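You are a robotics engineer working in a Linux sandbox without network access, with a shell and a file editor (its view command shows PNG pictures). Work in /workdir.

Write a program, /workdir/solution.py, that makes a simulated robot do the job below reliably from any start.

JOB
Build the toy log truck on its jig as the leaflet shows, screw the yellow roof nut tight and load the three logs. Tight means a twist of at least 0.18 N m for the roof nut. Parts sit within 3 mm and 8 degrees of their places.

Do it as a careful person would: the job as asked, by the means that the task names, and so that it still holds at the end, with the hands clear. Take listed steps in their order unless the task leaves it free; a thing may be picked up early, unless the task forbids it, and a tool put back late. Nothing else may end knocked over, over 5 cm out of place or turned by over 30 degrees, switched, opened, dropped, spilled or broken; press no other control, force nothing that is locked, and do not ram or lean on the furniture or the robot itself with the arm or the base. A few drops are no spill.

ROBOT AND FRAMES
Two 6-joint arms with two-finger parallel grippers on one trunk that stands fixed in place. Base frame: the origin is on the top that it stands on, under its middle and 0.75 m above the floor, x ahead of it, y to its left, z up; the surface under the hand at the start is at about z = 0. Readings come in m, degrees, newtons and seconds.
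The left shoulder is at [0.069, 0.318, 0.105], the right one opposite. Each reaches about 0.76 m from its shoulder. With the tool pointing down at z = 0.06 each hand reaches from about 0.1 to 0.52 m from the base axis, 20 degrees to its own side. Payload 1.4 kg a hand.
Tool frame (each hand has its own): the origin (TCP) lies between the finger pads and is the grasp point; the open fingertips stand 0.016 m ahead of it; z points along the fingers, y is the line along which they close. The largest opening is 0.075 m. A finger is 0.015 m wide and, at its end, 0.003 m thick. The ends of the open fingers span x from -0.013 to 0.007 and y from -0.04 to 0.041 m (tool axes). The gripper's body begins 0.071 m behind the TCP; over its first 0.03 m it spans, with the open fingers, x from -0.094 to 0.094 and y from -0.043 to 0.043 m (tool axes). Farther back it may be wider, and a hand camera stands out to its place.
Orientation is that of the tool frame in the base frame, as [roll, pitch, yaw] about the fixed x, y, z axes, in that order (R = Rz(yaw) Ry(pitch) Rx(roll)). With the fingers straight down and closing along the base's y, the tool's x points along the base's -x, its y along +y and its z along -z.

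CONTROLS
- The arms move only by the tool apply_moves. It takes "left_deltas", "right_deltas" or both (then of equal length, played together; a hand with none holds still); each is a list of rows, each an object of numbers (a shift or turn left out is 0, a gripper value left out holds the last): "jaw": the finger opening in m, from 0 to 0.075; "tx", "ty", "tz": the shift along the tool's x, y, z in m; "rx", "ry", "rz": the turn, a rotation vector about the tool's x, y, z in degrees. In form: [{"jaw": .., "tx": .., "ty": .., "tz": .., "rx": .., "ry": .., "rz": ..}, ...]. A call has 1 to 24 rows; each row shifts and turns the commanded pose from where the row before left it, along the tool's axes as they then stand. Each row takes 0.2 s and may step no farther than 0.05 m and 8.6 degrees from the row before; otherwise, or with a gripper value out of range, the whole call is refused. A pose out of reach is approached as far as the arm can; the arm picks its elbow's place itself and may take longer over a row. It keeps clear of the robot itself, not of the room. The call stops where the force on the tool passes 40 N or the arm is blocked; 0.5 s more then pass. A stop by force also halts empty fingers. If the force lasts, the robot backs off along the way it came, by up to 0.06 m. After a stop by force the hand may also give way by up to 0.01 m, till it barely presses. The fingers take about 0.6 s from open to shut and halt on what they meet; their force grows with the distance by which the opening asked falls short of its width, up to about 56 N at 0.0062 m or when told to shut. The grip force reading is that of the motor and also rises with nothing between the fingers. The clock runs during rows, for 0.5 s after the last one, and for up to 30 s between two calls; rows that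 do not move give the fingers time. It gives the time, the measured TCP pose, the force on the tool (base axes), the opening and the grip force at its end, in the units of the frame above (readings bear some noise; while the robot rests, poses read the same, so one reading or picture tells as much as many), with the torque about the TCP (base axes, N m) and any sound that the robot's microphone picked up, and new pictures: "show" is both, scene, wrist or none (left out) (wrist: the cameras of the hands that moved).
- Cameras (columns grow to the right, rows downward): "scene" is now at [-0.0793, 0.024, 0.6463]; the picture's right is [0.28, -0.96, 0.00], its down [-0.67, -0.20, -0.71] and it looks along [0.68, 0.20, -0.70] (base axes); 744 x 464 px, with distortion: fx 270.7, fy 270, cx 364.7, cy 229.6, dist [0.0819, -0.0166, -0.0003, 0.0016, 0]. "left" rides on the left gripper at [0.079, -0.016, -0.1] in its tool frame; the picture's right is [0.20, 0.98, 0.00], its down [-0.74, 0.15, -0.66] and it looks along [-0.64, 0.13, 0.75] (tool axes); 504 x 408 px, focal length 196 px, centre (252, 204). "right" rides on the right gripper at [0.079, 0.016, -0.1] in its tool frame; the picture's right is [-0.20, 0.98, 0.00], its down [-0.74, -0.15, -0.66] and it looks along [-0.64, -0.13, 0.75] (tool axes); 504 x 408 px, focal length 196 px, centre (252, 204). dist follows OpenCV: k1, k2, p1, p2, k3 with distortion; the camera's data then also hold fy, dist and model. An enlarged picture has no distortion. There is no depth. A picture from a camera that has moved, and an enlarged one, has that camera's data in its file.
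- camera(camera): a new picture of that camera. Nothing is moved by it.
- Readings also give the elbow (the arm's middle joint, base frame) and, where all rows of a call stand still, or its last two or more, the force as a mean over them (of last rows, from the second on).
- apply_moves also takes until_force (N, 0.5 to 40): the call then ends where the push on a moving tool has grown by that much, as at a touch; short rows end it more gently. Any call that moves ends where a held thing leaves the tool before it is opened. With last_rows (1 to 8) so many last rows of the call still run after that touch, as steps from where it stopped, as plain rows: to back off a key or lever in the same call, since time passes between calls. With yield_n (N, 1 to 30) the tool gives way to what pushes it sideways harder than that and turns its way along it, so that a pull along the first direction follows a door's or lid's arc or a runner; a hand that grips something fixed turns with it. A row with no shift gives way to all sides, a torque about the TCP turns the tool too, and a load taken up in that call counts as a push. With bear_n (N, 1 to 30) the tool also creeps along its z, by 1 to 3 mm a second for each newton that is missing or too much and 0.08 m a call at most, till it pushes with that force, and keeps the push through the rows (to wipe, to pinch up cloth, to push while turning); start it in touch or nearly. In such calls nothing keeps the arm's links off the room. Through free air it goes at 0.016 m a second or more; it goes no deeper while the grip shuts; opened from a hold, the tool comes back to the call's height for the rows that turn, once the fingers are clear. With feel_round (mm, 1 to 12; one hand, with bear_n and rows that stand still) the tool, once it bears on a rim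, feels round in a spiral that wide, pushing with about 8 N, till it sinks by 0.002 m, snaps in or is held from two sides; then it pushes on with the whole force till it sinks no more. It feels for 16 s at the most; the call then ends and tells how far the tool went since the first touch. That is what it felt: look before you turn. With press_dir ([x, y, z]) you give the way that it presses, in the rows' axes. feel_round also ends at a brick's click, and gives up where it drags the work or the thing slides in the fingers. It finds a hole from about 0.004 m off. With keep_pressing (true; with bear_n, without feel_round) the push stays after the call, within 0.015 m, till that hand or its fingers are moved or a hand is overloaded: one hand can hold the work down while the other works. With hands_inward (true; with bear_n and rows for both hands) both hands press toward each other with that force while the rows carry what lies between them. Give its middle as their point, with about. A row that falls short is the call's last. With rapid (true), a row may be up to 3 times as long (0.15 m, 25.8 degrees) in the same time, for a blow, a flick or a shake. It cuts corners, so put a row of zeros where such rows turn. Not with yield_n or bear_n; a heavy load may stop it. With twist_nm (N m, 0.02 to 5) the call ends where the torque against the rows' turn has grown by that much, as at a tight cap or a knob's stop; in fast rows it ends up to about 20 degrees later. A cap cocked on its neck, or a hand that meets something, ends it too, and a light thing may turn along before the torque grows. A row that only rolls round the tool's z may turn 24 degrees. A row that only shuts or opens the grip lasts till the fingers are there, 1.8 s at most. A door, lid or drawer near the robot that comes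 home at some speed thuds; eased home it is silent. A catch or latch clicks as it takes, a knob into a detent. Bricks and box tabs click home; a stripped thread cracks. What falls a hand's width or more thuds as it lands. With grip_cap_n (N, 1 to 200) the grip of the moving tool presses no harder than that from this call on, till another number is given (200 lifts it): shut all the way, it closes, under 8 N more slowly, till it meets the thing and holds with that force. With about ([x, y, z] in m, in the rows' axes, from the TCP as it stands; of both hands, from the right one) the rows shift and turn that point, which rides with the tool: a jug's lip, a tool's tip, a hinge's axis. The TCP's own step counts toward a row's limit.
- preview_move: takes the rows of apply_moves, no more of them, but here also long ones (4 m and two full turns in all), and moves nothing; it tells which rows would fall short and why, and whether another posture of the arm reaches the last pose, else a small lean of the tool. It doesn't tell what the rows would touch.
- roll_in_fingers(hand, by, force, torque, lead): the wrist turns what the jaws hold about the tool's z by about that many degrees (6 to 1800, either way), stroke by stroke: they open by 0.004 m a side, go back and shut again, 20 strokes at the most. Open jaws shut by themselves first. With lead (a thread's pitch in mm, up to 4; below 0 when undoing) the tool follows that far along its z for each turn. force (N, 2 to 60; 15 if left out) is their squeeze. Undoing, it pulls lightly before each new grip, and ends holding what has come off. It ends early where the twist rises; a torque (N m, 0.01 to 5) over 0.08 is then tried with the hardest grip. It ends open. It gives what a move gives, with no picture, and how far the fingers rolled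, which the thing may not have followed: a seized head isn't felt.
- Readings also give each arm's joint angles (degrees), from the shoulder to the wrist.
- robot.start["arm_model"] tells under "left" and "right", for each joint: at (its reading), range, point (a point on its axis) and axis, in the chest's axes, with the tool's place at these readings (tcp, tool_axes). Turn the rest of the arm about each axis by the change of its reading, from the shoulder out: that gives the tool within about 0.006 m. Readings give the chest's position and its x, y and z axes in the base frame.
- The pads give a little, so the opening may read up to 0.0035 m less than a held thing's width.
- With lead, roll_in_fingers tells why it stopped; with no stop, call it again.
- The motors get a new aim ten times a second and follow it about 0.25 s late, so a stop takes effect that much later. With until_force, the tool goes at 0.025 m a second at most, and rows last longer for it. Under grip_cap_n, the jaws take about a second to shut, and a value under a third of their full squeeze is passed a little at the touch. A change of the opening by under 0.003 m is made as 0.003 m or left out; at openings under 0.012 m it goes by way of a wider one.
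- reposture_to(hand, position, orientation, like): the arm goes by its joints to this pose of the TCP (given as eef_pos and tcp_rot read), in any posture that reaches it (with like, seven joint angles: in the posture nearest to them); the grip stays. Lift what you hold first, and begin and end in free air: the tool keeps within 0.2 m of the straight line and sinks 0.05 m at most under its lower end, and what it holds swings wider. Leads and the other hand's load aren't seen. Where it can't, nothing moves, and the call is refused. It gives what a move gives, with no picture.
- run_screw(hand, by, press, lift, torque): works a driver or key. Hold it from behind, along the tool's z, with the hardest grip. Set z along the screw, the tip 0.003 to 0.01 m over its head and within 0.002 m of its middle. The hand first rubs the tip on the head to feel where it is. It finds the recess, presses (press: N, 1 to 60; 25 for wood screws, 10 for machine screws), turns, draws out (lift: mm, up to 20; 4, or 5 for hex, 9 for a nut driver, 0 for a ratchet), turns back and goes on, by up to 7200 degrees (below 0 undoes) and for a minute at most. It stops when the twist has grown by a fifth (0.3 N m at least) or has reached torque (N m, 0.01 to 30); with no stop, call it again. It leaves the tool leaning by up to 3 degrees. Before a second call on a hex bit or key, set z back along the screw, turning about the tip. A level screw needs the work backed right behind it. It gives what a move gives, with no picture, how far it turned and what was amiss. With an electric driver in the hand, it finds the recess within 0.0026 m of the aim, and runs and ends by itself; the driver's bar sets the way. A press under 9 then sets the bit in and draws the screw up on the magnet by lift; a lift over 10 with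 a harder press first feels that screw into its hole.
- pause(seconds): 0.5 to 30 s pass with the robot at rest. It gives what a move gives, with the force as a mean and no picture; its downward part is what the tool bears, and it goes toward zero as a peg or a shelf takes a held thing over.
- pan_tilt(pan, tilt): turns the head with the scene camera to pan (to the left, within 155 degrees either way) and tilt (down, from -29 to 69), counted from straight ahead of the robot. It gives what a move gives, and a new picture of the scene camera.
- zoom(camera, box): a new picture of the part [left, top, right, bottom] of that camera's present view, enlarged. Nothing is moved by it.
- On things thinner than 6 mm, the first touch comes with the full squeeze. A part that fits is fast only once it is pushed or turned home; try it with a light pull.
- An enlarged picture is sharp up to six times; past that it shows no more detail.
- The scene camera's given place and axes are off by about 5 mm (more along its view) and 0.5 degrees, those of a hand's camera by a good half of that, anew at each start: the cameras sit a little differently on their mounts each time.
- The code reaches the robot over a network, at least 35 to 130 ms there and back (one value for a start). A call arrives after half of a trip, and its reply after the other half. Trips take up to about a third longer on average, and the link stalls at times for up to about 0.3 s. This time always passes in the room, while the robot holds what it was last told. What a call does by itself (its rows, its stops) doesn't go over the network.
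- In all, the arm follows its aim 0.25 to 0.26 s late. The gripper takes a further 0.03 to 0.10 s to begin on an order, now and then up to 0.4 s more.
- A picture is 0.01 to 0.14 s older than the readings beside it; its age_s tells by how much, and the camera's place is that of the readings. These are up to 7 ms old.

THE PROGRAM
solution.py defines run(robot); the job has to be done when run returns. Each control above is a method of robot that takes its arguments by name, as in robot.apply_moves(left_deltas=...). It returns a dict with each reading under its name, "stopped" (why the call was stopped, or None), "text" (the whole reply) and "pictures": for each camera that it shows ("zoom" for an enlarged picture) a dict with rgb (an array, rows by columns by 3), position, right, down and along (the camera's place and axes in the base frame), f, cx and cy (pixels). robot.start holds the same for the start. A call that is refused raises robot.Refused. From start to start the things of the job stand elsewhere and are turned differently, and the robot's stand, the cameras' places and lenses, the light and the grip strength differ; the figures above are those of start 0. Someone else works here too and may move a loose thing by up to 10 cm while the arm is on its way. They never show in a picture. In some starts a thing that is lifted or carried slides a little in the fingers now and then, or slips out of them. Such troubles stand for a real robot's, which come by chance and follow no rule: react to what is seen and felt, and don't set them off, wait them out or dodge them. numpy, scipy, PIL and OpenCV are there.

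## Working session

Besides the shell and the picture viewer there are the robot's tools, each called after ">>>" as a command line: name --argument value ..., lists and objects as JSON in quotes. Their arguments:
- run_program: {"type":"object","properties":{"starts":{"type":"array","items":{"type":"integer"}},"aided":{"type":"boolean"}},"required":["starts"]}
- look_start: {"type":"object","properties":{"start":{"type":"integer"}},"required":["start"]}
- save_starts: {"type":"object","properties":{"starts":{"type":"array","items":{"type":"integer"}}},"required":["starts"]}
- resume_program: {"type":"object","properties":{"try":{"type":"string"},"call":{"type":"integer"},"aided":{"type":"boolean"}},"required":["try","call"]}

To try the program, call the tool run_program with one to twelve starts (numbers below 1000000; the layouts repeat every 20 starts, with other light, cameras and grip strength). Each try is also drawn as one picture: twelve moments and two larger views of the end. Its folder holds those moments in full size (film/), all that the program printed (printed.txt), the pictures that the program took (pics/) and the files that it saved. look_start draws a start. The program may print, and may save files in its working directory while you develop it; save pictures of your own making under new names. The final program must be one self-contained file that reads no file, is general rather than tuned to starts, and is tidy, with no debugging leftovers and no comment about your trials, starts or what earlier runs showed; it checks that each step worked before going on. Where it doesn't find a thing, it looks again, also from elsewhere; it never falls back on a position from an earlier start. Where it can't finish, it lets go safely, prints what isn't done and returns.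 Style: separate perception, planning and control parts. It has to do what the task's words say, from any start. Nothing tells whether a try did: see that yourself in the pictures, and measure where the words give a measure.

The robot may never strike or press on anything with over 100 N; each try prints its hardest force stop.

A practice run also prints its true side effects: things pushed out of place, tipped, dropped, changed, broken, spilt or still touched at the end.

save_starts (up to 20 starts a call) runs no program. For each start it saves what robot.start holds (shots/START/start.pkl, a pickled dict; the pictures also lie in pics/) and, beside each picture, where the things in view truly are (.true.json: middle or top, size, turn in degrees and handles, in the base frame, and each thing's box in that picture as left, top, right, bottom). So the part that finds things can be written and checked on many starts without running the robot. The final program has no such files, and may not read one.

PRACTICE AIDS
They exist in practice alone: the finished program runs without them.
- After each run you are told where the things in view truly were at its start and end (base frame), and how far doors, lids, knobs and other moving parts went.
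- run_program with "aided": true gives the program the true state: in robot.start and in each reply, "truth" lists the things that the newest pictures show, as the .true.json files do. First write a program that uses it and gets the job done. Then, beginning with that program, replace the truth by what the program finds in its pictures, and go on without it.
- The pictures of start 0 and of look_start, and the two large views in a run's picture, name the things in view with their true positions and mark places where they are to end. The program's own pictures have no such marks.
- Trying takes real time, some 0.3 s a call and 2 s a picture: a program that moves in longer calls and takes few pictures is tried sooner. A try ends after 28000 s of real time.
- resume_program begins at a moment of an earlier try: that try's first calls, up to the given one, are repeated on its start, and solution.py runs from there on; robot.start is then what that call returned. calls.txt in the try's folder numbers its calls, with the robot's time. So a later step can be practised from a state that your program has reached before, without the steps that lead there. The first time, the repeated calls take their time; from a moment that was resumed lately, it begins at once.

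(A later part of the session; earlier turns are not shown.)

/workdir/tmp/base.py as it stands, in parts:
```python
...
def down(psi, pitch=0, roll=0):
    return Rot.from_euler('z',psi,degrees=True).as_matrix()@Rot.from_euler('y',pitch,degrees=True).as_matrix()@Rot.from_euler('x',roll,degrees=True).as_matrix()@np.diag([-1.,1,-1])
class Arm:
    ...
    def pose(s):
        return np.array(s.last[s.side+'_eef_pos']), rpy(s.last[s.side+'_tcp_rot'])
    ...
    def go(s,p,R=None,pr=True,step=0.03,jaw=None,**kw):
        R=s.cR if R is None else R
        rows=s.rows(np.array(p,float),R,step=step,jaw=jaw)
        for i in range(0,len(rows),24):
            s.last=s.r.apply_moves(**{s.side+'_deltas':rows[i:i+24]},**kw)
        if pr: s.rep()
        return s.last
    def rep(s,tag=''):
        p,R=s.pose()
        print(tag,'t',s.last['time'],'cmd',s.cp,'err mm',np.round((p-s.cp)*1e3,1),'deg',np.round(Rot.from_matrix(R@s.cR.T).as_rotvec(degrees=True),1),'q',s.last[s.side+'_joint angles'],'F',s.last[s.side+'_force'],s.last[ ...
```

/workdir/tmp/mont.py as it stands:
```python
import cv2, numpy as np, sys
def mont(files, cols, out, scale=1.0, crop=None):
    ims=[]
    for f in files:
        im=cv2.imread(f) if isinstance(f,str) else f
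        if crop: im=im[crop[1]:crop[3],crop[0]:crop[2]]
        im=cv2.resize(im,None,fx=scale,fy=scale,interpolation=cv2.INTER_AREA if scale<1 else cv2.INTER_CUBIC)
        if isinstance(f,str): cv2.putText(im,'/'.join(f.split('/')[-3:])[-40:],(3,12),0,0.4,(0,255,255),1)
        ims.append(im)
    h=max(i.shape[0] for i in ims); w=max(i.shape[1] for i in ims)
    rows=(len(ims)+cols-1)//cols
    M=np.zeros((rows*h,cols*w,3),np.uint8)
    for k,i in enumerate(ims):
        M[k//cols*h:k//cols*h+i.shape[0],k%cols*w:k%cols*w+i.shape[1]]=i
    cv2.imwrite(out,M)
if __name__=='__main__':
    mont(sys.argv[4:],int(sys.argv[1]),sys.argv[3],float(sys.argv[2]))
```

```bash
cd /workdir; d=$(ls -d runs/* | tail -1); cat $d/printed.txt; ls $d/pics
```

```text
 t 1.2 cmd [0.19 0.63 0.2 ] err mm [ -1.3  -0.8 -35.5] deg [ 0.3 -0.2  0.1] q [-62.1, 22.3, 0.0, 68.7, 87.7, 90.5, -61.9] F [-2.4, -3.5, -2.4] 
time: 1.2
left_eef_pos: [0.1887, 0.6292, 0.1645]
left_tcp_rot: [178.7, 0.2, -179.7]
left_force: [-2.4, -3.5, -2.4]
left_moment: [0.04, -0.01, 0.02]
left_width: 0.075
left_grip_force: 0.1
left_joint angles: [-62.1, 22.3, 0.0, 68.7, 87.7, 90.5, -61.9]
left_elbow: [0.1159, 0.4059, 0.349]
left hand out of reach, approached as far as the arm can: row 3 (row 3: joint 4 at its end (1 is at the shoulder); short by 0.013 m and 0.0 degrees)
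right_eef_pos: [0.3967, -0.2962, 0.1184]
right_tcp_rot: [179.7, -2.3, -179.9]
right_force: [-0.5, 1.1, -0.4]
right_moment: [-0.02, -0.05, 0.02]
right_width: 0.075
right_grip_force: 0.0
right_joint angles: [0.4, 26.7, 0.0, 73.5, 82.2, 89.6, 0.3]
right_elbow: [0.1991, -0.299, 0.3409]
left joints allow a turn about the tool's z of: [50.0, -10.0]
chest position: [0.0, 0.0, 0.1054]
chest axes: [[1.0, 0.0, 0.0], [0.0, 1.0, 0.0], [0.0, 0.0, 1.0]]
head pan, tilt: [16.5, 44.5]
 t 4.0 cmd [0.3  0.33 0.2 ] err mm [ -1.9  -1.8 -37.8] deg [-0.  -0.3 -0.2] q [-5.7, 2.7, 0.0, 93.4, 83.7, 90.0, -5.8] F [-3.1, 1.0, -2.5] 
taken dict_keys(['stopped', 'text', 'taken', 'pictures']) {'position': array([0.2188, 0.3115, 0.2615]), 'right': array([-0.1992,  0.9799, -0.001 ]), 'down': array([0.7356, 0.1502, 0.6606]), 'along': array([ 0.6475,  0.1308, -0.7507]), 'f': 196.3, 'cx': 252.0, 'cy': 204.0, 'age_s': 0.048}
a (126, 0, 378, 204) (408, 504, 3) 392.6 252.0 408.0 0.35
a (0, 0, 504, 204) (408, 504, 3) 196.3 252.0 204.0 0.33
a (200, 50, 300, 100) (408, 504, 3) 989.4 262.1 854.2 0.29
a (200, 50, 250, 150) (408, 504, 3) 800.9 362.2 628.3 0.27
a (200, 50, 220, 70) (408, 504, 3) 3140.9 924.0 2508.0 0.29
 t 5.4 cmd [0.301 0.33  0.2  ] err mm [ -1.6  -1.  -37.6] deg [-0.  -0.4 -0.1] q [-5.8, 2.9, 0.0, 93.0, 83.7, 90.0, -5.9] F [-5.9, -0.7, -3.8] 
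 t 6.2 cmd [0.302 0.33  0.2  ] err mm [ -1.6  -1.3 -38.2] deg [-0.  -0.2 -0.2] q [-5.7, 3.3, 0.0, 92.8, 83.7, 90.0, -5.9] F [-2.0, -0.6, -2.0] 
 t 7.1 cmd [0.303 0.33  0.2  ] err mm [ -2.2  -1.7 -37.9] deg [-0.  -0.2 -0.2] q [-5.6, 3.4, 0.0, 92.6, 83.9, 90.0, -5.8] F [-6.9, 0.9, -4.4] 
 t 7.9 cmd [0.304 0.33  0.2  ] err mm [ -2.5  -1.3 -37.9] deg [-0.  -0.2 -0.2] q [-5.7, 3.6, 0.0, 92.5, 83.8, 90.0, -5.9] F [-2.0, -0.5, -1.4] 
 t 8.7 cmd [0.305 0.33  0.2  ] err mm [ -2.3  -1.  -38.3] deg [-0.  -0.1 -0.2] q [-5.7, 3.8, 0.0, 92.3, 83.8, 90.0, -5.9] F [-1.6, 0.0, -1.0] 
 t 9.5 cmd [0.306 0.33  0.2  ] err mm [ -2.   -1.5 -38.6] deg [-0.  -0.1 -0.2] q [-5.6, 4.1, 0.0, 92.0, 83.8, 90.0, -5.8] F [-1.2, 0.6, -1.5] 
 t 10.3 cmd [0.305 0.33  0.2  ] err mm [ -1.   -1.3 -38.5] deg [-0.  -0.1 -0.1] q [-5.7, 4.1, 0.0, 92.1, 83.7, 90.0, -5.8] F [-2.0, 0.8, -0.7] 
 t 11.2 cmd [0.304 0.33  0.2  ] err mm [ -0.4  -1.  -38.4] deg [-0.  -0.1 -0.1] q [-5.7, 4.1, 0.0, 92.0, 83.8, 90.0, -5.8] F [0.0, -0.3, -0.8] 
 t 11.9 cmd [0.303 0.33  0.2  ] err mm [ -0.4  -0.5 -38.4] deg [ 0. -0. -0.] q [-5.9, 4.0, 0.0, 92.2, 83.9, 90.0, -5.8] F [1.0, -0.3, -2.6] 
 t 12.8 cmd [0.302 0.33  0.2  ] err mm [  0.3  -1.3 -37.9] deg [-0.  -0.2 -0.1] q [-5.7, 3.7, 0.0, 92.3, 83.8, 90.0, -5.8] F [2.1, 0.4, 0.1] 
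 t 13.6 cmd [0.301 0.33  0.2  ] err mm [  0.2  -1.3 -38.2] deg [-0.  -0.1 -0.1] q [-5.7, 3.5, 0.0, 92.6, 83.8, 90.0, -5.8] F [2.0, 1.1, 0.4] 
 t 14.4 cmd [0.3  0.33 0.2 ] err mm [ -0.6  -1.6 -38.7] deg [-0.   0.  -0.1] q [-5.8, 3.2, 0.0, 93.0, 83.8, 90.0, -5.8] F [2.9, 0.7, 1.5] 
 t 15.2 cmd [0.299 0.33  0.2  ] err mm [ -0.3  -0.6 -38.4] deg [ 0.  -0.1  0.1] q [-5.9, 3.0, 0.0, 93.2, 83.7, 90.0, -5.9] F [5.7, -0.5, 2.9] 
 t 16.0 cmd [0.298 0.33  0.2  ] err mm [ -0.4  -1.4 -37.9] deg [-0.  -0.2  0. ] q [-5.8, 2.7, 0.0, 93.3, 83.8, 90.0, -5.8] F [0.9, 1.1, 0.8] 
 t 16.8 cmd [0.298 0.331 0.2  ] err mm [ -0.7  -1.6 -38.1] deg [-0.  -0.1  0. ] q [-6.0, 2.7, 0.0, 93.4, 83.8, 90.0, -6.0] F [0.8, -0.2, 0.5] 
 t 17.6 cmd [0.298 0.332 0.2  ] err mm [ -0.8  -2.  -38.3] deg [-0.  -0.1  0. ] q [-6.1, 2.7, 0.0, 93.4, 83.8, 90.0, -6.1] F [1.4, -0.7, 1.3] 
 t 18.4 cmd [0.298 0.333 0.2  ] err mm [ -1.   -2.5 -38.2] deg [-0.  -0.1  0. ] q [-6.2, 2.7, 0.0, 93.4, 83.8, 90.0, -6.2] F [0.2, 0.0, 0.3] 
 t 19.2 cmd [0.298 0.334 0.2  ] err mm [ -1.1  -2.2 -38. ] deg [-0.  -0.1  0. ] q [-6.4, 2.7, 0.0, 93.4, 83.8, 90.0, -6.4] F [-0.3, -0.3, -0.7] 
 t 20.0 cmd [0.298 0.335 0.2  ] err mm [ -1.1  -1.6 -38. ] deg [-0.  -0.1  0. ] q [-6.8, 2.7, 0.0, 93.4, 83.8, 90.0, -6.8] F [-1.4, -0.5, -1.6] 
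 t 20.8 cmd [0.298 0.336 0.2  ] err mm [ -1.   -1.6 -38.1] deg [-0.  -0.1  0. ] q [-7.0, 2.7, 0.0, 93.3, 83.8, 90.0, -6.9] F [-1.3, -1.4, -1.3] 
 t 21.6 cmd [0.298 0.335 0.2  ] err mm [ -0.6  -1.  -37.8] deg [ 0.1 -0.2 -0.1] q [-6.9, 2.7, 0.0, 93.3, 83.8, 90.0, -6.9] F [-0.8, -0.1, -1.0] 
 t 22.4 cmd [0.298 0.334 0.2  ] err mm [ -0.7  -1.  -37.6] deg [ 0.1 -0.2 -0.1] q [-6.6, 2.7, 0.0, 93.3, 83.8, 90.0, -6.8] F [3.2, 2.3, 1.1] 
 t 23.2 cmd [0.298 0.333 0.2  ] err mm [ -0.7   0.2 -37.7] deg [ 0.1 -0.2 -0.1] q [-6.7, 2.7, 0.0, 93.3, 83.8, 90.0, -6.8] F [1.1, -0.3, 0.9] 
 t 24.0 cmd [0.298 0.332 0.2  ] err mm [ -0.4  -0.1 -37.7] deg [-0.  -0.2 -0.2] q [-6.4, 2.7, 0.0, 93.3, 83.8, 90.0, -6.6] F [-0.9, 0.3, -0.3] 
 t 24.8 cmd [0.298 0.331 0.2  ] err mm [ -0.3  -0.1 -37.5] deg [-0.  -0.2 -0.2] q [-6.2, 2.7, 0.0, 93.3, 83.8, 90.0, -6.4] F [0.4, 0.7, -0.4] 
 t 25.6 cmd [0.298 0.33  0.2  ] err mm [  0.   -0.7 -37.9] deg [-0.  -0.2 -0.2] q [-5.9, 2.7, 0.0, 93.3, 83.8, 90.0, -6.1] F [-0.7, 0.8, 0.2] 
 t 26.4 cmd [0.298 0.329 0.2  ] err mm [  0.1  -0.4 -37.6] deg [-0.  -0.2 -0.2] q [-5.8, 2.7, 0.0, 93.3, 83.8, 90.0, -6.0] F [-0.6, 0.3, -0.6] 
 t 27.3 cmd [0.298 0.328 0.2  ] err mm [ -0.5  -0.7 -37.5] deg [-0.  -0.2 -0.1] q [-5.5, 2.7, 0.0, 93.2, 83.9, 90.0, -5.6] F [-0.8, 0.5, -0.3] 
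 t 28.1 cmd [0.298 0.328 0.201] err mm [ -0.4  -0.6 -38.6] deg [-0.  -0.2 -0.1] q [-5.5, 2.7, 0.0, 93.2, 83.9, 90.0, -5.7] F [-0.3, 0.5, -1.1] 
 t 28.9 cmd [0.298 0.328 0.202] err mm [ -0.2  -0.7 -38.2] deg [-0.  -0.2 -0.1] q [-5.5, 2.7, 0.0, 93.0, 84.1, 90.0, -5.7] F [3.8, 1.5, 1.4] 
 t 29.7 cmd [0.298 0.328 0.203] err mm [ -0.7  -0.6 -39. ] deg [-0.  -0.1 -0.1] q [-5.5, 2.7, 0.0, 92.9, 84.3, 90.0, -5.7] F [-0.4, 0.2, -1.1] 
 t 30.5 cmd [0.298 0.328 0.204] err mm [ -0.5  -1.3 -38.3] deg [-0.  -0.2 -0.1] q [-5.4, 2.7, 0.0, 92.5, 84.6, 90.0, -5.5] F [-5.7, 0.4, -4.8] 
 t 31.3 cmd [0.298 0.328 0.205] err mm [ -1.   -1.5 -38.6] deg [-0.  -0.1 -0.1] q [-5.4, 2.7, 0.0, 92.3, 84.9, 90.0, -5.5] F [-1.5, 0.6, -1.9] 
 t 32.1 cmd [0.298 0.328 0.206] err mm [ -0.8  -1.1 -38.6] deg [-0.  -0.1 -0.1] q [-5.4, 2.7, 0.0, 92.1, 85.0, 90.0, -5.5] F [-0.1, 1.4, -1.2] 
 t 32.9 cmd [0.298 0.328 0.205] err mm [ -0.5  -1.1 -37.7] deg [-0.  -0.2 -0.1] q [-5.4, 2.7, 0.0, 92.2, 84.9, 90.0, -5.5] F [0.3, 0.9, -0.1] 
 t 33.7 cmd [0.298 0.328 0.204] err mm [ -0.4  -1.1 -36.9] deg [-0.  -0.2 -0.1] q [-5.4, 2.7, 0.0, 92.2, 84.8, 90.0, -5.5] F [1.3, 0.5, 0.7] 
 t 34.5 cmd [0.298 0.328 0.203] err mm [ -0.6  -0.8 -36.3] deg [-0.  -0.2 -0. ] q [-5.5, 2.7, 0.0, 92.3, 84.8, 90.0, -5.5] F [0.9, 0.5, 0.9] 
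 t 35.3 cmd [0.298 0.328 0.202] err mm [ -1.   -1.2 -37.1] deg [-0.  -0.1 -0.1] q [-5.4, 2.7, 0.0, 92.7, 84.5, 90.0, -5.5] F [3.5, 0.6, 1.7] 
 t 36.1 cmd [0.298 0.328 0.201] err mm [ -0.7  -0.4 -37. ] deg [ 0.  -0.1  0.1] q [-5.6, 2.7, 0.0, 92.9, 84.3, 90.0, -5.6] F [5.7, -1.1, 3.2] 
 t 36.9 cmd [0.298 0.328 0.2  ] err mm [ -0.8  -0.6 -37.6] deg [0. 0. 0.] q [-5.5, 2.7, 0.0, 93.3, 83.9, 90.0, -5.5] F [0.8, -0.8, -0.3] 
 t 37.7 cmd [0.298 0.328 0.199] err mm [ -0.7  -1.  -37.2] deg [ 0.  -0.  -0.1] q [-5.4, 2.7, 0.0, 93.5, 83.8, 90.0, -5.5] F [0.8, 0.7, 1.2] 
 t 38.5 cmd [0.298 0.328 0.198] err mm [ -0.5  -0.8 -37. ] deg [ 0.  -0.1  0. ] q [-5.5, 2.7, 0.0, 93.6, 83.6, 90.0, -5.5] F [2.5, 0.2, 1.6] 
pause t 40.1 cmd [0.298 0.328 0.198] err mm [ -0.6  -0.6 -37. ] deg [0. 0. 0.] q [-5.5, 2.7, 0.0, 93.6, 83.6, 90.0, -5.5] F [1.5, 0.3, 2.3] 
pause t 41.7 cmd [0.298 0.328 0.198] err mm [ -0.6  -0.6 -37.1] deg [0. 0. 0.] q [-5.5, 2.7, 0.0, 93.6, 83.6, 90.0, -5.5] F [1.1, 0.1, 0.8] 
pause t 43.3 cmd [0.298 0.328 0.198] err mm [ -0.7  -0.6 -37.1] deg [0. 0. 0.] q [-5.5, 2.7, 0.0, 93.6, 83.6, 90.0, -5.5] F [1.4, -0.1, 1.4] 
 t 44.1 cmd [0.36 0.33 0.2 ] err mm [-54.   -1.8 -41.8] deg [  0.3 -30.   -0.2] q [-5.1, 9.0, 0.0, 88.5, 87.5, 90.7, -5.2] F [-4.3, 1.5, -4.2] 
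left hand would fall short: row 1 (row 1: joint 4 at its end (1 is at the shoulder); short by 0.48 m and 0.0 degrees; no clear posture reaches the last pose from here)
000_left.json
000_left.png
000_right.json
000_right.png
000_scene.json
000_scene.png
003_left.json
003_left.png
004_zoom.json
004_zoom.png
005_zoom.json
005_zoom.png
006_zoom.json
006_zoom.png
007_zoom.json
007_zoom.png
008_zoom.json
008_zoom.png
062_left.json
062_left.png
063_scene.json
063_scene.png
```

```bash
cd /workdir; cat >> tmp/base.py <<'E'
class Kin:
    def __init__(s, m, chest):
        keep=[i for i,a in enumerate(m['axis']) if np.linalg.norm(a)>0.5]
        s.keep=keep
        s.q0=np.radians(np.array(m['at'])[keep]); s.lim=np.radians(np.array(m['range'])[keep])
        s.pt=np.array(m['point'])[keep]+chest; ax=np.array(m['axis'])[keep]; s.ax=ax/np.linalg.norm(ax,axis=1)[:,None]
        s.p0=np.array(m['tcp'])+chest; s.R0=Rot.from_matrix(np.array(m['tool_axes']).T).as_matrix()
    def fk(s,q,jac=False):
        R=np.eye(3);t=np.zeros(3);P=[];A=[]
        for i in range(6):
            P.append(R@s.pt[i]+t);A.append(R@s.ax[i])
            Ri=cv2.Rodrigues(s.ax[i]*(q[i]-s.q0[i]))[0]
            t=t+R@(s.pt[i]-Ri@s.pt[i]);R=R@Ri
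        p=R@s.p0+t;R=R@s.R0
        if not jac: return p,R
        P=np.array(P);A=np.array(A)
        return p,R,np.vstack([np.cross(A,p-P).T,A.T])
    def ik(s,p,R,q):
        q=np.array(q,float)
        for i in range(60):
            pp,RR,J=s.fk(q,True)
            e=np.r_[p-pp,cv2.Rodrigues(R@RR.T)[0].ravel()]
            if np.abs(e).max()<1e-5: return q
            W=np.array([1,1,1,.2,.2,.2]);J=J*W[:,None];e=e*W
            d=np.linalg.solve(J.T@J+1e-5*np.eye(6),J.T@e)
            q+=d*min(1,0.4/np.abs(d).max())
        return None
    def margin(s,q):
        return -999 if q is None else np.degrees(np.minimum(q-s.lim[:,0],s.lim[:,1]-q).min())
E
cat > tmp/t1.py <<'E'
exec(open('/workdir/tmp/base.py').read())
s=pickle.load(open('/workdir/shots/1/start.pkl','rb'))
k=Kin(s['arm_model']['left'],np.array(s['chest position']))
print(k.pt,k.ax,k.p0,np.degrees(k.q0))
print(k.fk(np.radians([-5.7, 2.7, 93.4, 83.7, 90.0, -5.8])))
for x in [0.16,0.2,0.25,0.3,0.342,0.4,0.45,0.5,0.55,0.6,0.65,0.7]:
    row=[]
    for pitch in [0,-5,-10,-20,-30,-45]:
        zs=[z for z in np.arange(0.0,0.5,0.005) if k.margin(k.ik(np.array([x,0.3,z]),down(0,pitch),k.q0))>0]
        row.append((round(float(min(zs)),3),round(float(max(zs)),3)) if zs else None)
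    print(x,row)
E
python3 tmp/t1.py
```

```text
[[0.06   0.3    0.0641]
 [0.08   0.2998 0.105 ]
 [0.1949 0.2991 0.3427]
 [0.4471 0.2974 0.3493]
 [0.4848 0.2972 0.2744]
 [0.4445 0.2973 0.24  ]] [[ 0.      0.     -1.    ]
 [ 0.0067  1.      0.    ]
 [ 0.0067  1.      0.    ]
 [ 0.0067  1.      0.    ]
 [ 0.9997 -0.0067 -0.0234]
 [ 0.0235  0.0027  0.9997]] [0.3975 0.2969 0.1101] [ 0.38 25.81 76.45 79.08 89.84  0.44]
(array([0.2979, 0.3282, 0.1619]), array([[-1.    ,  0.0018,  0.0034],
       [ 0.0018,  1.    ,  0.0003],
       [-0.0034,  0.0003, -1.    ]]))
0.16 [(0.0, 0.145), (0.0, 0.155), (0.0, 0.165), (0.0, 0.19), (0.0, 0.225), (0.065, 0.29)]
0.2 [(0.0, 0.165), (0.0, 0.175), (0.0, 0.19), (0.0, 0.22), (0.0, 0.26), (0.0, 0.325)]
0.25 [(0.0, 0.175), (0.0, 0.19), (0.0, 0.21), (0.0, 0.245), (0.0, 0.285), (0.0, 0.355)]
0.3 [(0.0, 0.175), (0.0, 0.195), (0.0, 0.215), (0.0, 0.255), (0.0, 0.3), (0.0, 0.37)]
0.342 [(0.0, 0.17), (0.0, 0.19), (0.0, 0.215), (0.0, 0.26), (0.0, 0.305), (0.0, 0.375)]
0.4 [(0.0, 0.15), (0.0, 0.175), (0.0, 0.2), (0.0, 0.25), (0.0, 0.3), (0.0, 0.375)]
0.45 [(0.0, 0.12), (0.0, 0.15), (0.0, 0.175), (0.0, 0.23), (0.0, 0.285), (0.0, 0.36)]
0.5 [(0.0, 0.065), (0.0, 0.105), (0.0, 0.14), (0.0, 0.2), (0.0, 0.26), (0.0, 0.335)]
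0.55 [None, (0.0, 0.015), (0.0, 0.07), (0.0, 0.15), (0.0, 0.215), (0.0, 0.3)]
0.6 [None, None, None, (0.0, 0.055), (0.0, 0.145), (0.0, 0.25)]
0.65 [None, None, None, None, (0.0, 0.04), (0.0, 0.185)]
0.7 [None, None, None, None, None, (0.0, 0.09)]
```

View /workdir/runs/003_start0/pics/004_zoom.png

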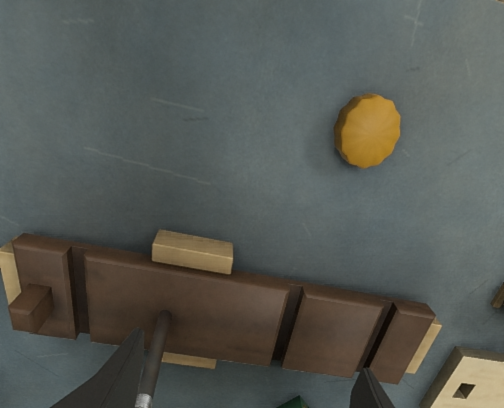

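View /workdir/runs/003_start0/pics/003_left.png

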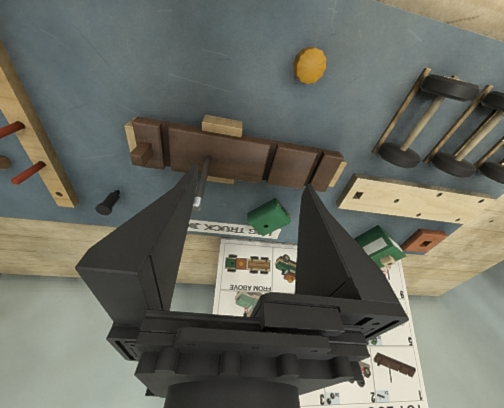

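```bash
cd /workdir; cat >> tmp/base.py <<'E'
def qof(a):
    return np.radians(np.array(a.last[a.side+'_joint angles'])[[0,1,3,4,5,6]])
def jgo(a,k,p,R,jaw=None,pr=False):
    q0=k.ik(a.cp,a.cR,qof(a)); 
    seed=k.q0.copy(); seed[0]=k.ax[0][2]*np.arctan2(p[1]-k.pt[0][1],p[0]-k.pt[0][0]); seed[5]=0
    q1=k.ik(np.array(p,float),R,seed)
    if k.margin(q1)<1: print('unreachable',p,None if q1 is None else np.degrees(q1)); return False
    n=int(np.ceil(max(np.abs(q1-q0).max()/np.radians(4.5),1)))
    rows=[]
    for i in range(1,n+1):
        pp,RR=k.fk(q0+(q1-q0)*i/n); rows+=a.rows(pp,RR,step=0.045,astep=8,jaw=jaw)
    for i in range(0,len(rows),24):
        a.last=a.r.apply_moves(**{a.side+'_deltas':rows[i:i+24]})
        if a.last['stopped'] or 'out of reach' in a.last['text']: print(a.last['text'])
    if pr: a.rep()
    return True
CAMT={'left':np.array([0.079,-0.016,-0.1]),'right':np.array([0.079,0.016,-0.1])}
def camR(side):
    sg=1 if side=='left' else -1
    M=np.array([[0.2*sg,0.98,0],[-0.74,0.15*sg,-0.66],[-0.64,0.13*sg,0.75]]).T
    return Rot.from_matrix(M).as_matrix()
def zoom_at(a,P,half,out,tag):
    p,R=a.pose(); c=p+R@CAMT[a.side]; X=(R@camR(a.side)).T@(np.array(P)-c)
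    u=252+196.3*X[0]/X[2]; v=204+196.3*X[1]/X[2]; h=max(196.3*half/X[2],34); w=h*504/408
    u=np.clip(u,w,504-w); v=np.clip(v,h,408-h)
    z=a.r.zoom(camera=a.side,box=[int(u-w),int(v-h),int(u+w),int(v+h)])['pictures']['zoom']
    out.append((tag,z,{k:v for k,v in a.last.items() if k not in('pictures',)}))
E
cat tmp/base.py > solution.py; cat >> solution.py <<'E'
def run(robot):
    a=Arm(robot); out=[]; k=Kin(robot.start['arm_model']['left'],np.array(robot.start['chest position']))
    a.go([0.19,0.63,0.15])
    def view(tag,P,psi,pitch,items,dist=0.07,up=0.02,roll=0):
        R=down(psi,pitch,roll)
        p=np.array(P)+R@np.array([up,0,-dist])*np.array([1,1,1])
        p=np.array(P)-R@(np.array([-0.615,0.125,0.78])*dist+np.array([up,0,0]))
        p[2]=max(p[2],0.10)
        if abs(p[0]-0.342)<0.08 and abs(p[1]-0.29)<0.08: p[2]=max(p[2],0.155)
        jgo(a,k,np.array([*(np.array([0.06,0.3])+0.3*(a.cp[:2]-[0.06,0.3])/np.linalg.norm(a.cp[:2]-[0.06,0.3])),0.22]),down(np.degrees(np.arctan2(a.cp[1]-0.3,a.cp[0]-0.06)),-20))
        jgo(a,k,np.array([*(np.array([0.06,0.3])+0.3*(p[:2]-[0.06,0.3])/np.linalg.norm(p[:2]-[0.06,0.3])),0.22]),down(np.degrees(np.arctan2(p[1]-0.3,p[0]-0.06)),-20))
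        if not jgo(a,k,p,R): print(tag); return
        z=robot.camera(camera='left')['pictures']['left']; out.append((tag,z,{k:v for k,v in a.last.items() if k not in('pictures',)}))
        for n,Q,h in items: zoom_at(a,Q,h,out,tag+'_'+n)
    W=[0.262,0.529,0.035];D=[0.377,0.631,0.02];C=[0.482,0.623,0.043];H=[0.449,0.395,0.025];Rf=[0.472,0.732,0.02];S=[0.44,0.154,0.033];N=[0.234,0.382,0.022]
    CH=[0.342,0.332,0.03]
    ch=[('ch0',[0.342,0.23,0.03],0.045),('ch1',[0.342,0.29,0.06],0.07),('ch2',[0.342,0.41,0.03],0.06),('chall',CH,0.12)]
    dk=[('d0',[0.377,0.55,0.02],0.06),('d1',[0.377,0.7,0.02],0.06),('dall',D,0.13)]
    view('w0',W,0,0,[('w',W,0.05),('w2',[0.262,0.614,0.035],0.05)]+dk)
    view('w90',W,90,0,[('w',W,0.05)]+dk)
    view('d0',D,0,0,dk+[('c',C,0.05),('r',Rf,0.05)])
    view('d90',D,90,0,dk+[('c',C,0.05),('r',Rf,0.05)])
    view('c0',C,30,-15,[('c',C,0.05),('r',Rf,0.05)]+dk,dist=0.1)
    view('c90',C,90,-15,[('c',C,0.05),('r',Rf,0.05)],dist=0.1,roll=15)
    view('c-30',C,-20,-15,[('c',C,0.05),('r',Rf,0.05)],dist=0.1,roll=15)
    view('h0',H,0,0,[('h',H,0.04)]+ch,dist=0.1)
    view('h90',H,90,0,[('h',H,0.04),('c',C,0.05)],dist=0.1)
    view('h-90',H,-80,0,[('h',H,0.04)]+ch,dist=0.1)
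    view('ch0',CH,0,0,ch+[('n',N,0.03)],dist=0.1)
    view('ch90',[0.342,0.25,0.03],90,0,ch+[('n',N,0.03)],dist=0.1)
    view('ch-90',[0.342,0.36,0.03],-90,0,ch+[('n',N,0.03)],dist=0.1)
    view('n0',N,0,0,[('n',N,0.025)]+ch)
    view('s0',S,-20,-15,[('s',S,0.03),('st',[0.397,0.08,0.04],0.04)])
    view('st0',[0.3,0.08,0.04],-90,0,[('st',[0.3,0.08,0.04],0.04),('l',[0.267,-0.032,0.02],0.07)])
    view('l0',[0.3,-0.03,0.02],0,0,[('l',[0.337,-0.032,0.02],0.07)])
    view('l90',[0.3,-0.03,0.02],-90,0,[('l',[0.337,-0.032,0.02],0.07)])
    pickle.dump(out,open('views.pkl','wb'))
E
```

```text
(no output)
```

>>> run_program --starts '[0]'

```text
start 0: the program ran to its end; ended at 128 s after 121 calls; force stops 0; side effects: none; picture: runs/004_start0/film.png
truly, at the start (base frame, m): wheel set middle [0.262, 0.529, 0.035], turned -90.0 degrees; wheel set middle [0.262, 0.614, 0.035], turned -90.0 degrees; wheel set middle [0.262, 0.699, 0.035], turned -90.0 degrees; truck deck middle [0.377, 0.631, 0.019], turned -90.0 degrees; truck cab middle [0.482, 0.623, 0.043], turned 61.0 degrees; truck hood middle [0.449, 0.395, 0.025], turned 136.0 degrees; cab roof middle [0.472, 0.732, 0.019], turned -90.0 degrees; exhaust stack middle [0.44, 0.154, 0.033], turned -134.0 degrees; load stake middle [0.247, 0.08, 0.039], turned -90.0 degrees; load stake middle [0.297, 0.08, 0.039], turned -90.0 degrees; load stake middle [0.347, 0.08, 0.039], turned -90.0 degrees; load stake middle [0.397, 0.08, 0.039], turned -90.0 degrees; toy log middle [0.267, -0.032, 0.02], turned -148.0 degrees; toy log middle [0.337, -0.032, 0.02], turned -148.0 degrees; toy log middle [0.407, -0.032, 0.02], turned -147.0 degrees; roof nut middle [0.234, 0.382, 0.022], turned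 -67.0 degrees
truly, at the end (base frame, m): wheel set middle [0.262, 0.529, 0.035], turned -90.0 degrees; wheel set middle [0.262, 0.614, 0.035], turned -90.0 degrees; wheel set middle [0.262, 0.699, 0.035], turned -90.0 degrees; truck deck middle [0.377, 0.631, 0.019], turned -90.0 degrees; truck cab middle [0.482, 0.623, 0.043], turned 61.0 degrees; truck hood middle [0.449, 0.395, 0.025], turned 136.0 degrees; cab roof middle [0.472, 0.732, 0.019], turned -90.0 degrees; load stake middle [0.247, 0.08, 0.039], turned -90.0 degrees; load stake middle [0.297, 0.08, 0.039], turned -90.0 degrees; load stake middle [0.347, 0.08, 0.039], turned -90.0 degrees; load stake middle [0.397, 0.08, 0.039], turned -90.0 degrees; toy log middle [0.267, -0.032, 0.02], turned -148.0 degrees; toy log middle [0.337, -0.032, 0.02], turned -148.0 degrees; toy log middle [0.407, -0.032, 0.02], turned -147.0 degrees; roof nut middle [0.234, 0.382, 0.022], turned -67.0 degrees; truck chassis middle [0.342, 0.332, 0.08], turned -90.0 degrees
 t 1.5 cmd [0.19 0.63 0.15] err mm [-0.5  0.2  0. ] deg [ 0.3 -0.1  0. ] q [-62.1, 22.0, 0.0, 72.5, 84.3, 90.5, -61.9] F [-1.6, -1.8, -0.9] 
unreachable [0.3539 0.6222 0.1   ] [-43.6442  50.541   37.787   91.6621  90.0033 -43.6414]
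d0
unreachable [0.3857 0.6079 0.1   ] [-47.2231  61.2944  17.0925 101.6028  90.0022  42.7798]
d90
unreachable [0.5143 0.5643 0.1019] None
c90
```

```bash
cd /workdir; d=$(ls -d runs/* | tail -1); cat $d/printed.txt | head -50; ls $d; python3 -c "
import pickle
o=pickle.load(open('$d/views.pkl','rb'))
print([(i,t[0]) for i,t in enumerate(o)])"
```

```text
 t 1.5 cmd [0.19 0.63 0.15] err mm [-0.5  0.2  0. ] deg [ 0.3 -0.1  0. ] q [-62.1, 22.0, 0.0, 72.5, 84.3, 90.5, -61.9] F [-1.6, -1.8, -0.9] 
unreachable [0.3539 0.6222 0.1   ] [-43.6442  50.541   37.787   91.6621  90.0033 -43.6414]
d0
unreachable [0.3857 0.6079 0.1   ] [-47.2231  61.2944  17.0925 101.6028  90.0022  42.7798]
d90
unreachable [0.5143 0.5643 0.1019] None
c90
calls.txt
film
film.png
pics
printed.txt
solution.py
views.pkl
[(0, 'w0'), (1, 'w0_w'), (2, 'w0_w2'), (3, 'w0_d0'), (4, 'w0_d1'), (5, 'w0_dall'), (6, 'w90'), (7, 'w90_w'), (8, 'w90_d0'), (9, 'w90_d1'), (10, 'w90_dall'), (11, 'c0'), (12, 'c0_c'), (13, 'c0_r'), (14, 'c0_d0'), (15, 'c0_d1'), (16, 'c0_dall'), (17, 'c-30'), (18, 'c-30_c'), (19, 'c-30_r'), (20, 'h0'), (21, 'h0_h'), (22, 'h0_ch0'), (23, 'h0_ch1'), (24, 'h0_ch2'), (25, 'h0_chall'), (26, 'h90'), (27, 'h90_h'), (28, 'h90_c'), (29, 'h-90'), (30, 'h-90_h'), (31, 'h-90_ch0'), (32, 'h-90_ch1'), (33, 'h-90_ch2'), (34, 'h-90_chall'), (35, 'ch0'), (36, 'ch0_ch0'), (37, 'ch0_ch1'), (38, 'ch0_ch2'), (39, 'ch0_chall'), (40, 'ch0_n'), (41, 'ch90'), (42, 'ch90_ch0'), (43, 'ch90_ch1'), (44, 'ch90_ch2'), (45, 'ch90_chall'), (46, 'ch90_n'), (47, 'ch-90'), (48, 'ch-90_ch0'), (49, 'ch-90_ch1'), (50, 'ch-90_ch2'), (51, 'ch-90_chall'), (52, 'ch-90_n'), (53, 'n0'), (54, 'n0_n'), (55, 'n0_ch0'), (56, 'n0_ch1'), (57, 'n0_ch2'), (58, 'n0_chall'), (59, 's0'), (60, 's0_s'), (61, 's0_st'), (62, 'st0'), (63, 'st0_st'), (64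, 'st0_l'), (65, 'l0'), (66, 'l0_l'), (67, 'l90'), (68, 'l90_l')]
```

```bash
cd /workdir; cat > tmp/v.py <<'E'
import pickle,sys,cv2
sys.path.insert(0,'/workdir/tmp')
from mont import mont
o=pickle.load(open(sys.argv[1],'rb'))
ims=[]
for i in sys.argv[4:]:
    t=o[int(i)]; im=t[1]['rgb'][:,:,::-1].copy(); cv2.putText(im,f'{i} {t[0]}',(3,14),0,0.5,(0,255,255),1); ims.append(im)
mont(ims,int(sys.argv[2]),'/workdir/tmp/m.png',float(sys.argv[3]))
E
python3 tmp/v.py runs/004_start0/views.pkl 4 1 1 7 3 4 12 13 18 28 21 27 30 54; cp tmp/m.png tmp/m1.png;  python3 tmp/v.py runs/004_start0/views.pkl 4 1 36 37 38 42 43 48 50 60 61 63 66 68
```

```text
(no output)
```

View /workdir/tmp/m1.png

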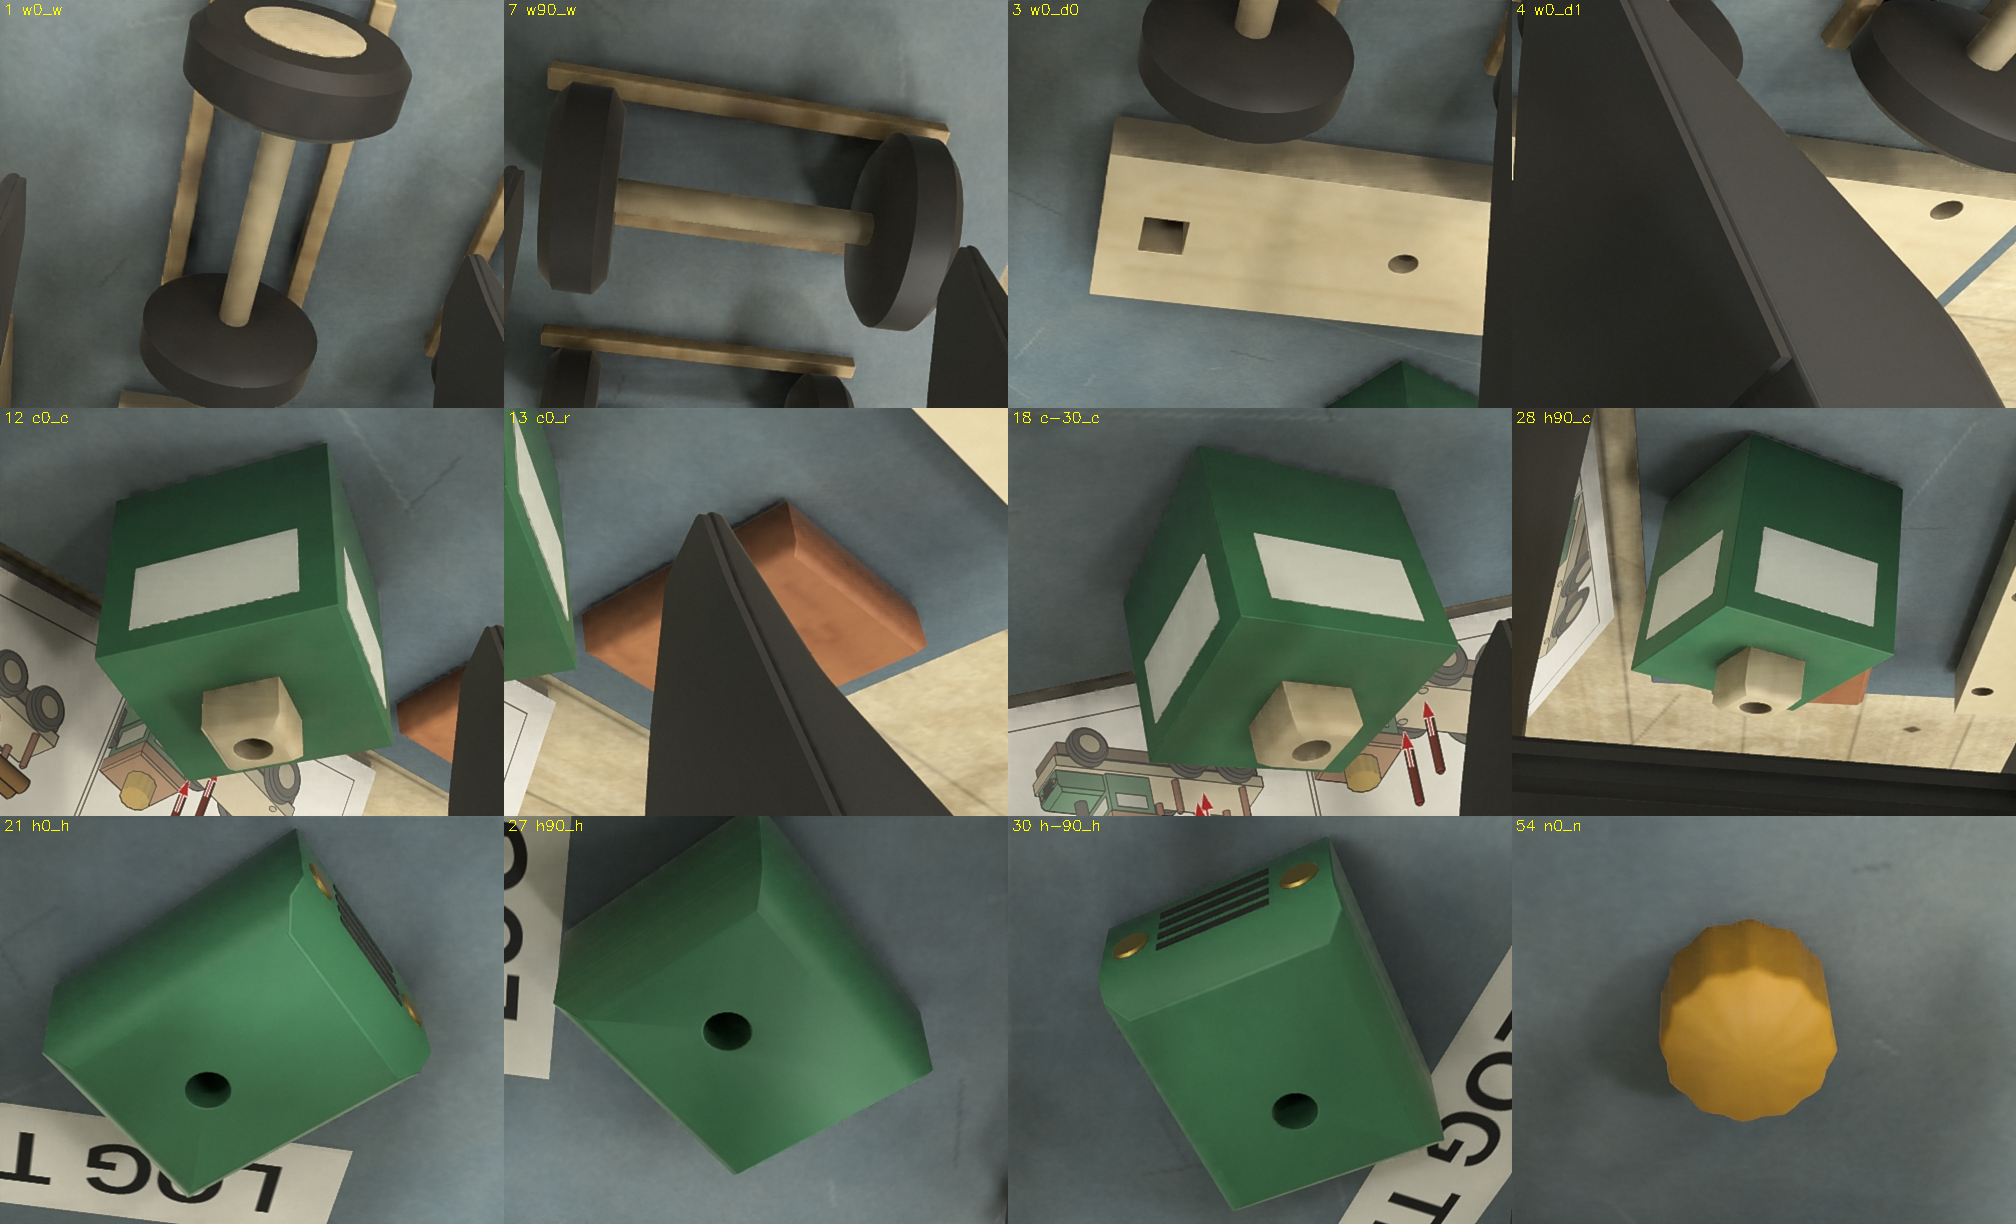

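View /workdir/tmp/m.png

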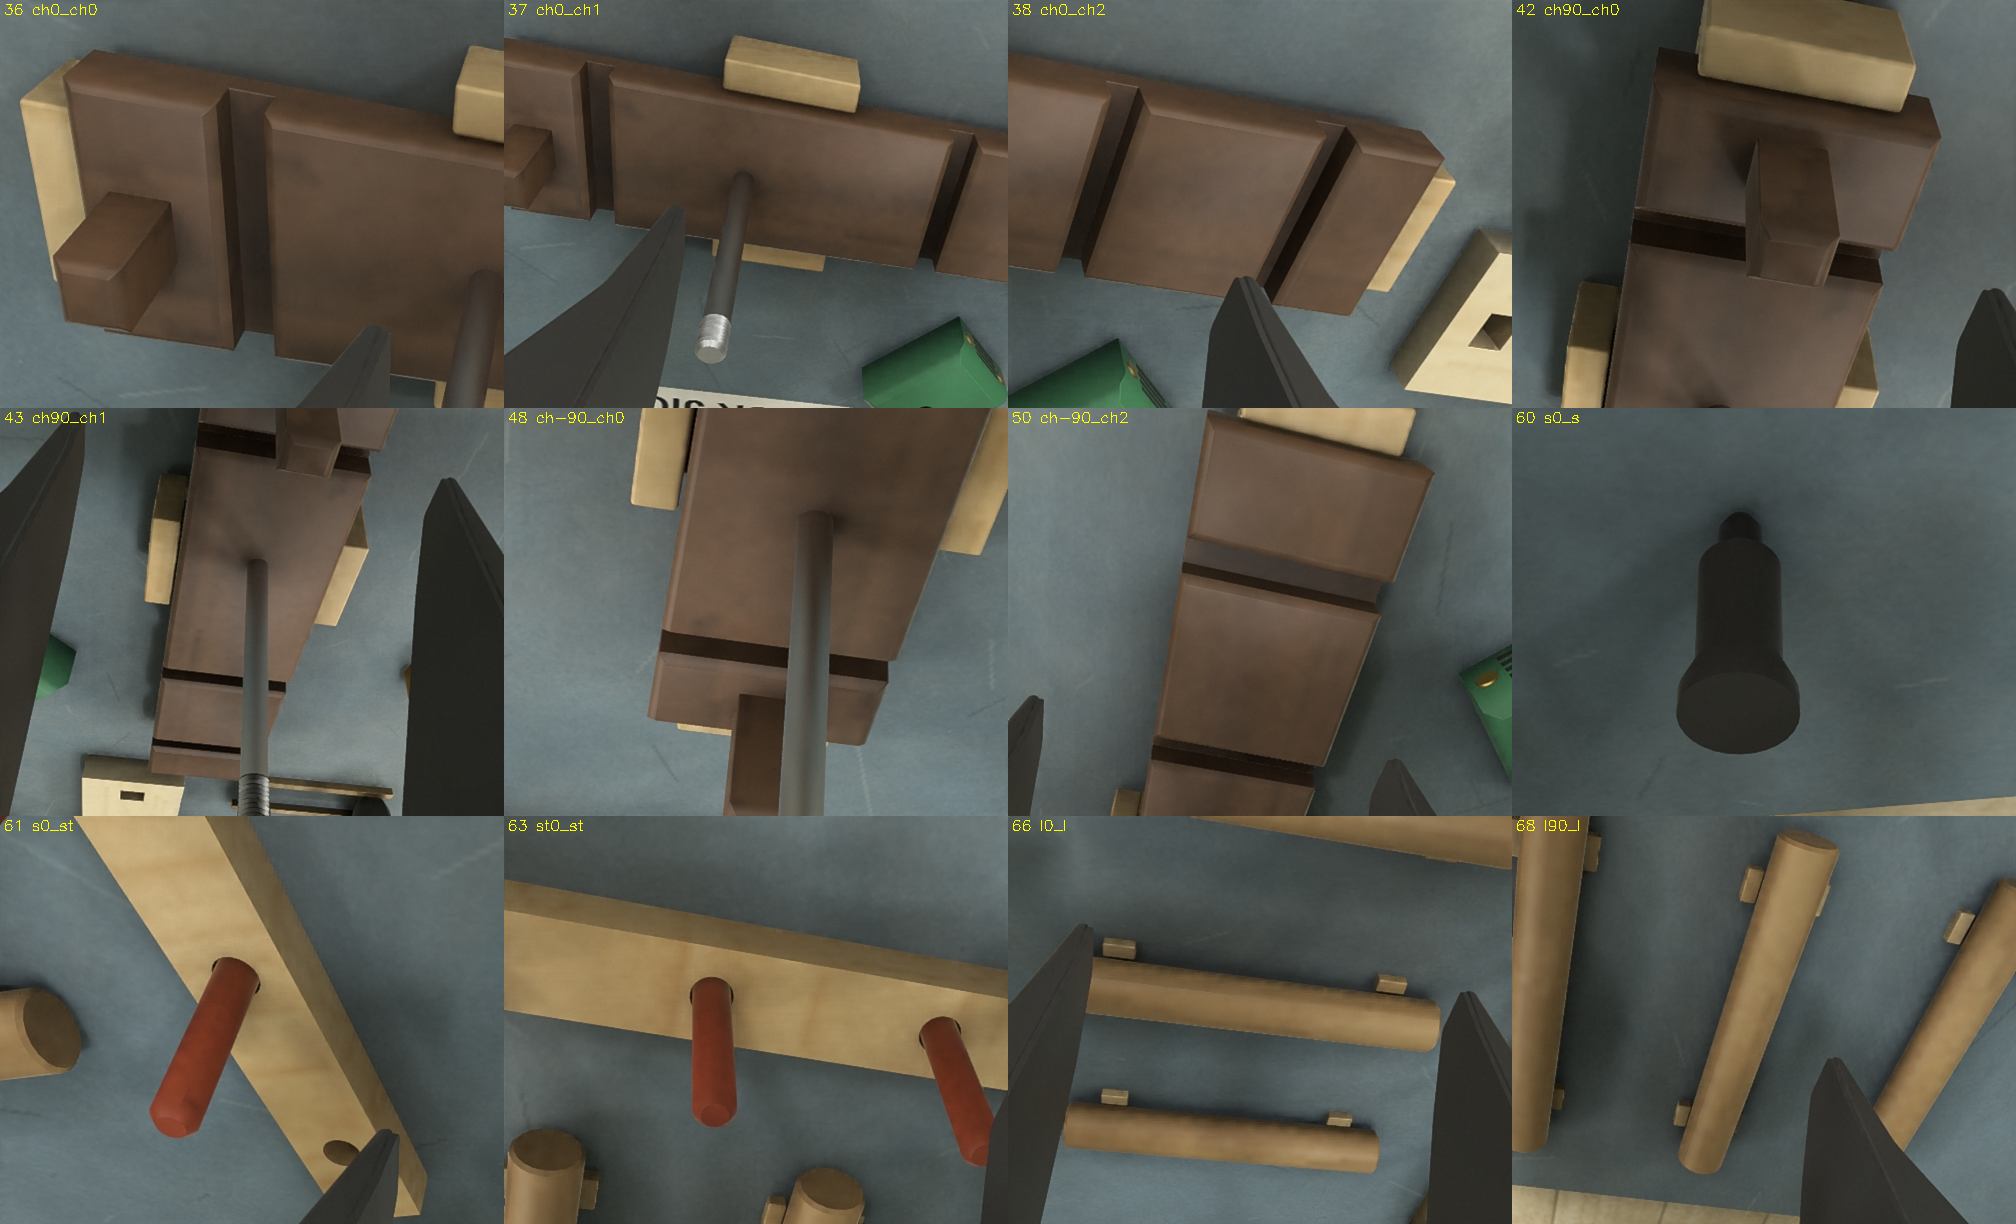

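```bash
cd /workdir; grep -o '{"name": "truck chassis[^}]*}' shots/8/pics/000_scene.true.json; cat tmp/base.py > solution.py; cat >> solution.py <<'E'
def run(robot):
    a=Arm(robot); out=[]; k=Kin(robot.start['arm_model']['left'],np.array(robot.start['chest position']))
    b=Arm(robot,'right'); kb=Kin(robot.start['arm_model']['right'],np.array(robot.start['chest position']))
    def sz(tag,box,cam='scene'):
        out.append((tag,robot.zoom(camera=cam,box=box)['pictures']['zoom'],{k:v for k,v in a.last.items() if k not in('pictures',)}))
    for i,box in enumerate([[283,158,347,198],[226,180,290,220],[280,190,344,230],[280,133,344,173],[226,153,290,193]]): sz('leaf%d'%i,box)
    a.go([0.19,0.63,0.15])
    jgo(a,k,np.array([0.25,0.55,0.22]),down(45,-20))
    jgo(a,k,np.array([0.40,0.50,0.22]),down(10,-35))
    z=robot.camera(camera='left')['pictures']['left']; out.append(('leaf',z,a.last))
    for P in ([0.56,0.45,0.03],[0.56,0.6,0.03],[0.58,0.45,0.09]): zoom_at(a,P,0.05,out,'lf')
    jgo(a,k,np.array([0.30,0.10,0.2]),down(0,-20))
    jgo(b,kb,np.array([0.3,-0.2,0.2]),down(60,-30))
    for psi,jaw in ((0,0.075),(-90,0.075),(-90,0.0),(0,0.0),(60,0.03)):
        jgo(a,k,np.array([0.30,0.05,0.15]),down(psi),jaw=jaw); a.last=robot.pause(seconds=0.5); a.rep()
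        print(a.last['left_width'])
        zoom_at(b,[0.3,0.05,0.21],0.1,out,'grip'); zoom_at(b,[0.3,0.05,0.16],0.04,out,'grip')
        sz('own',[150,140,354,305],'left')
    pickle.dump(out,open('views.pkl','wb'))
E
```

```text
{"name": "truck chassis", "centre": [0.342, 0.332, 0.08], "size": [0.248, 0.056, 0.109], "yaw": -90.0, "tilt": 0, "foot_top_z": [0.025, 0.134], "box": [328, 174, 400, 224]}
```

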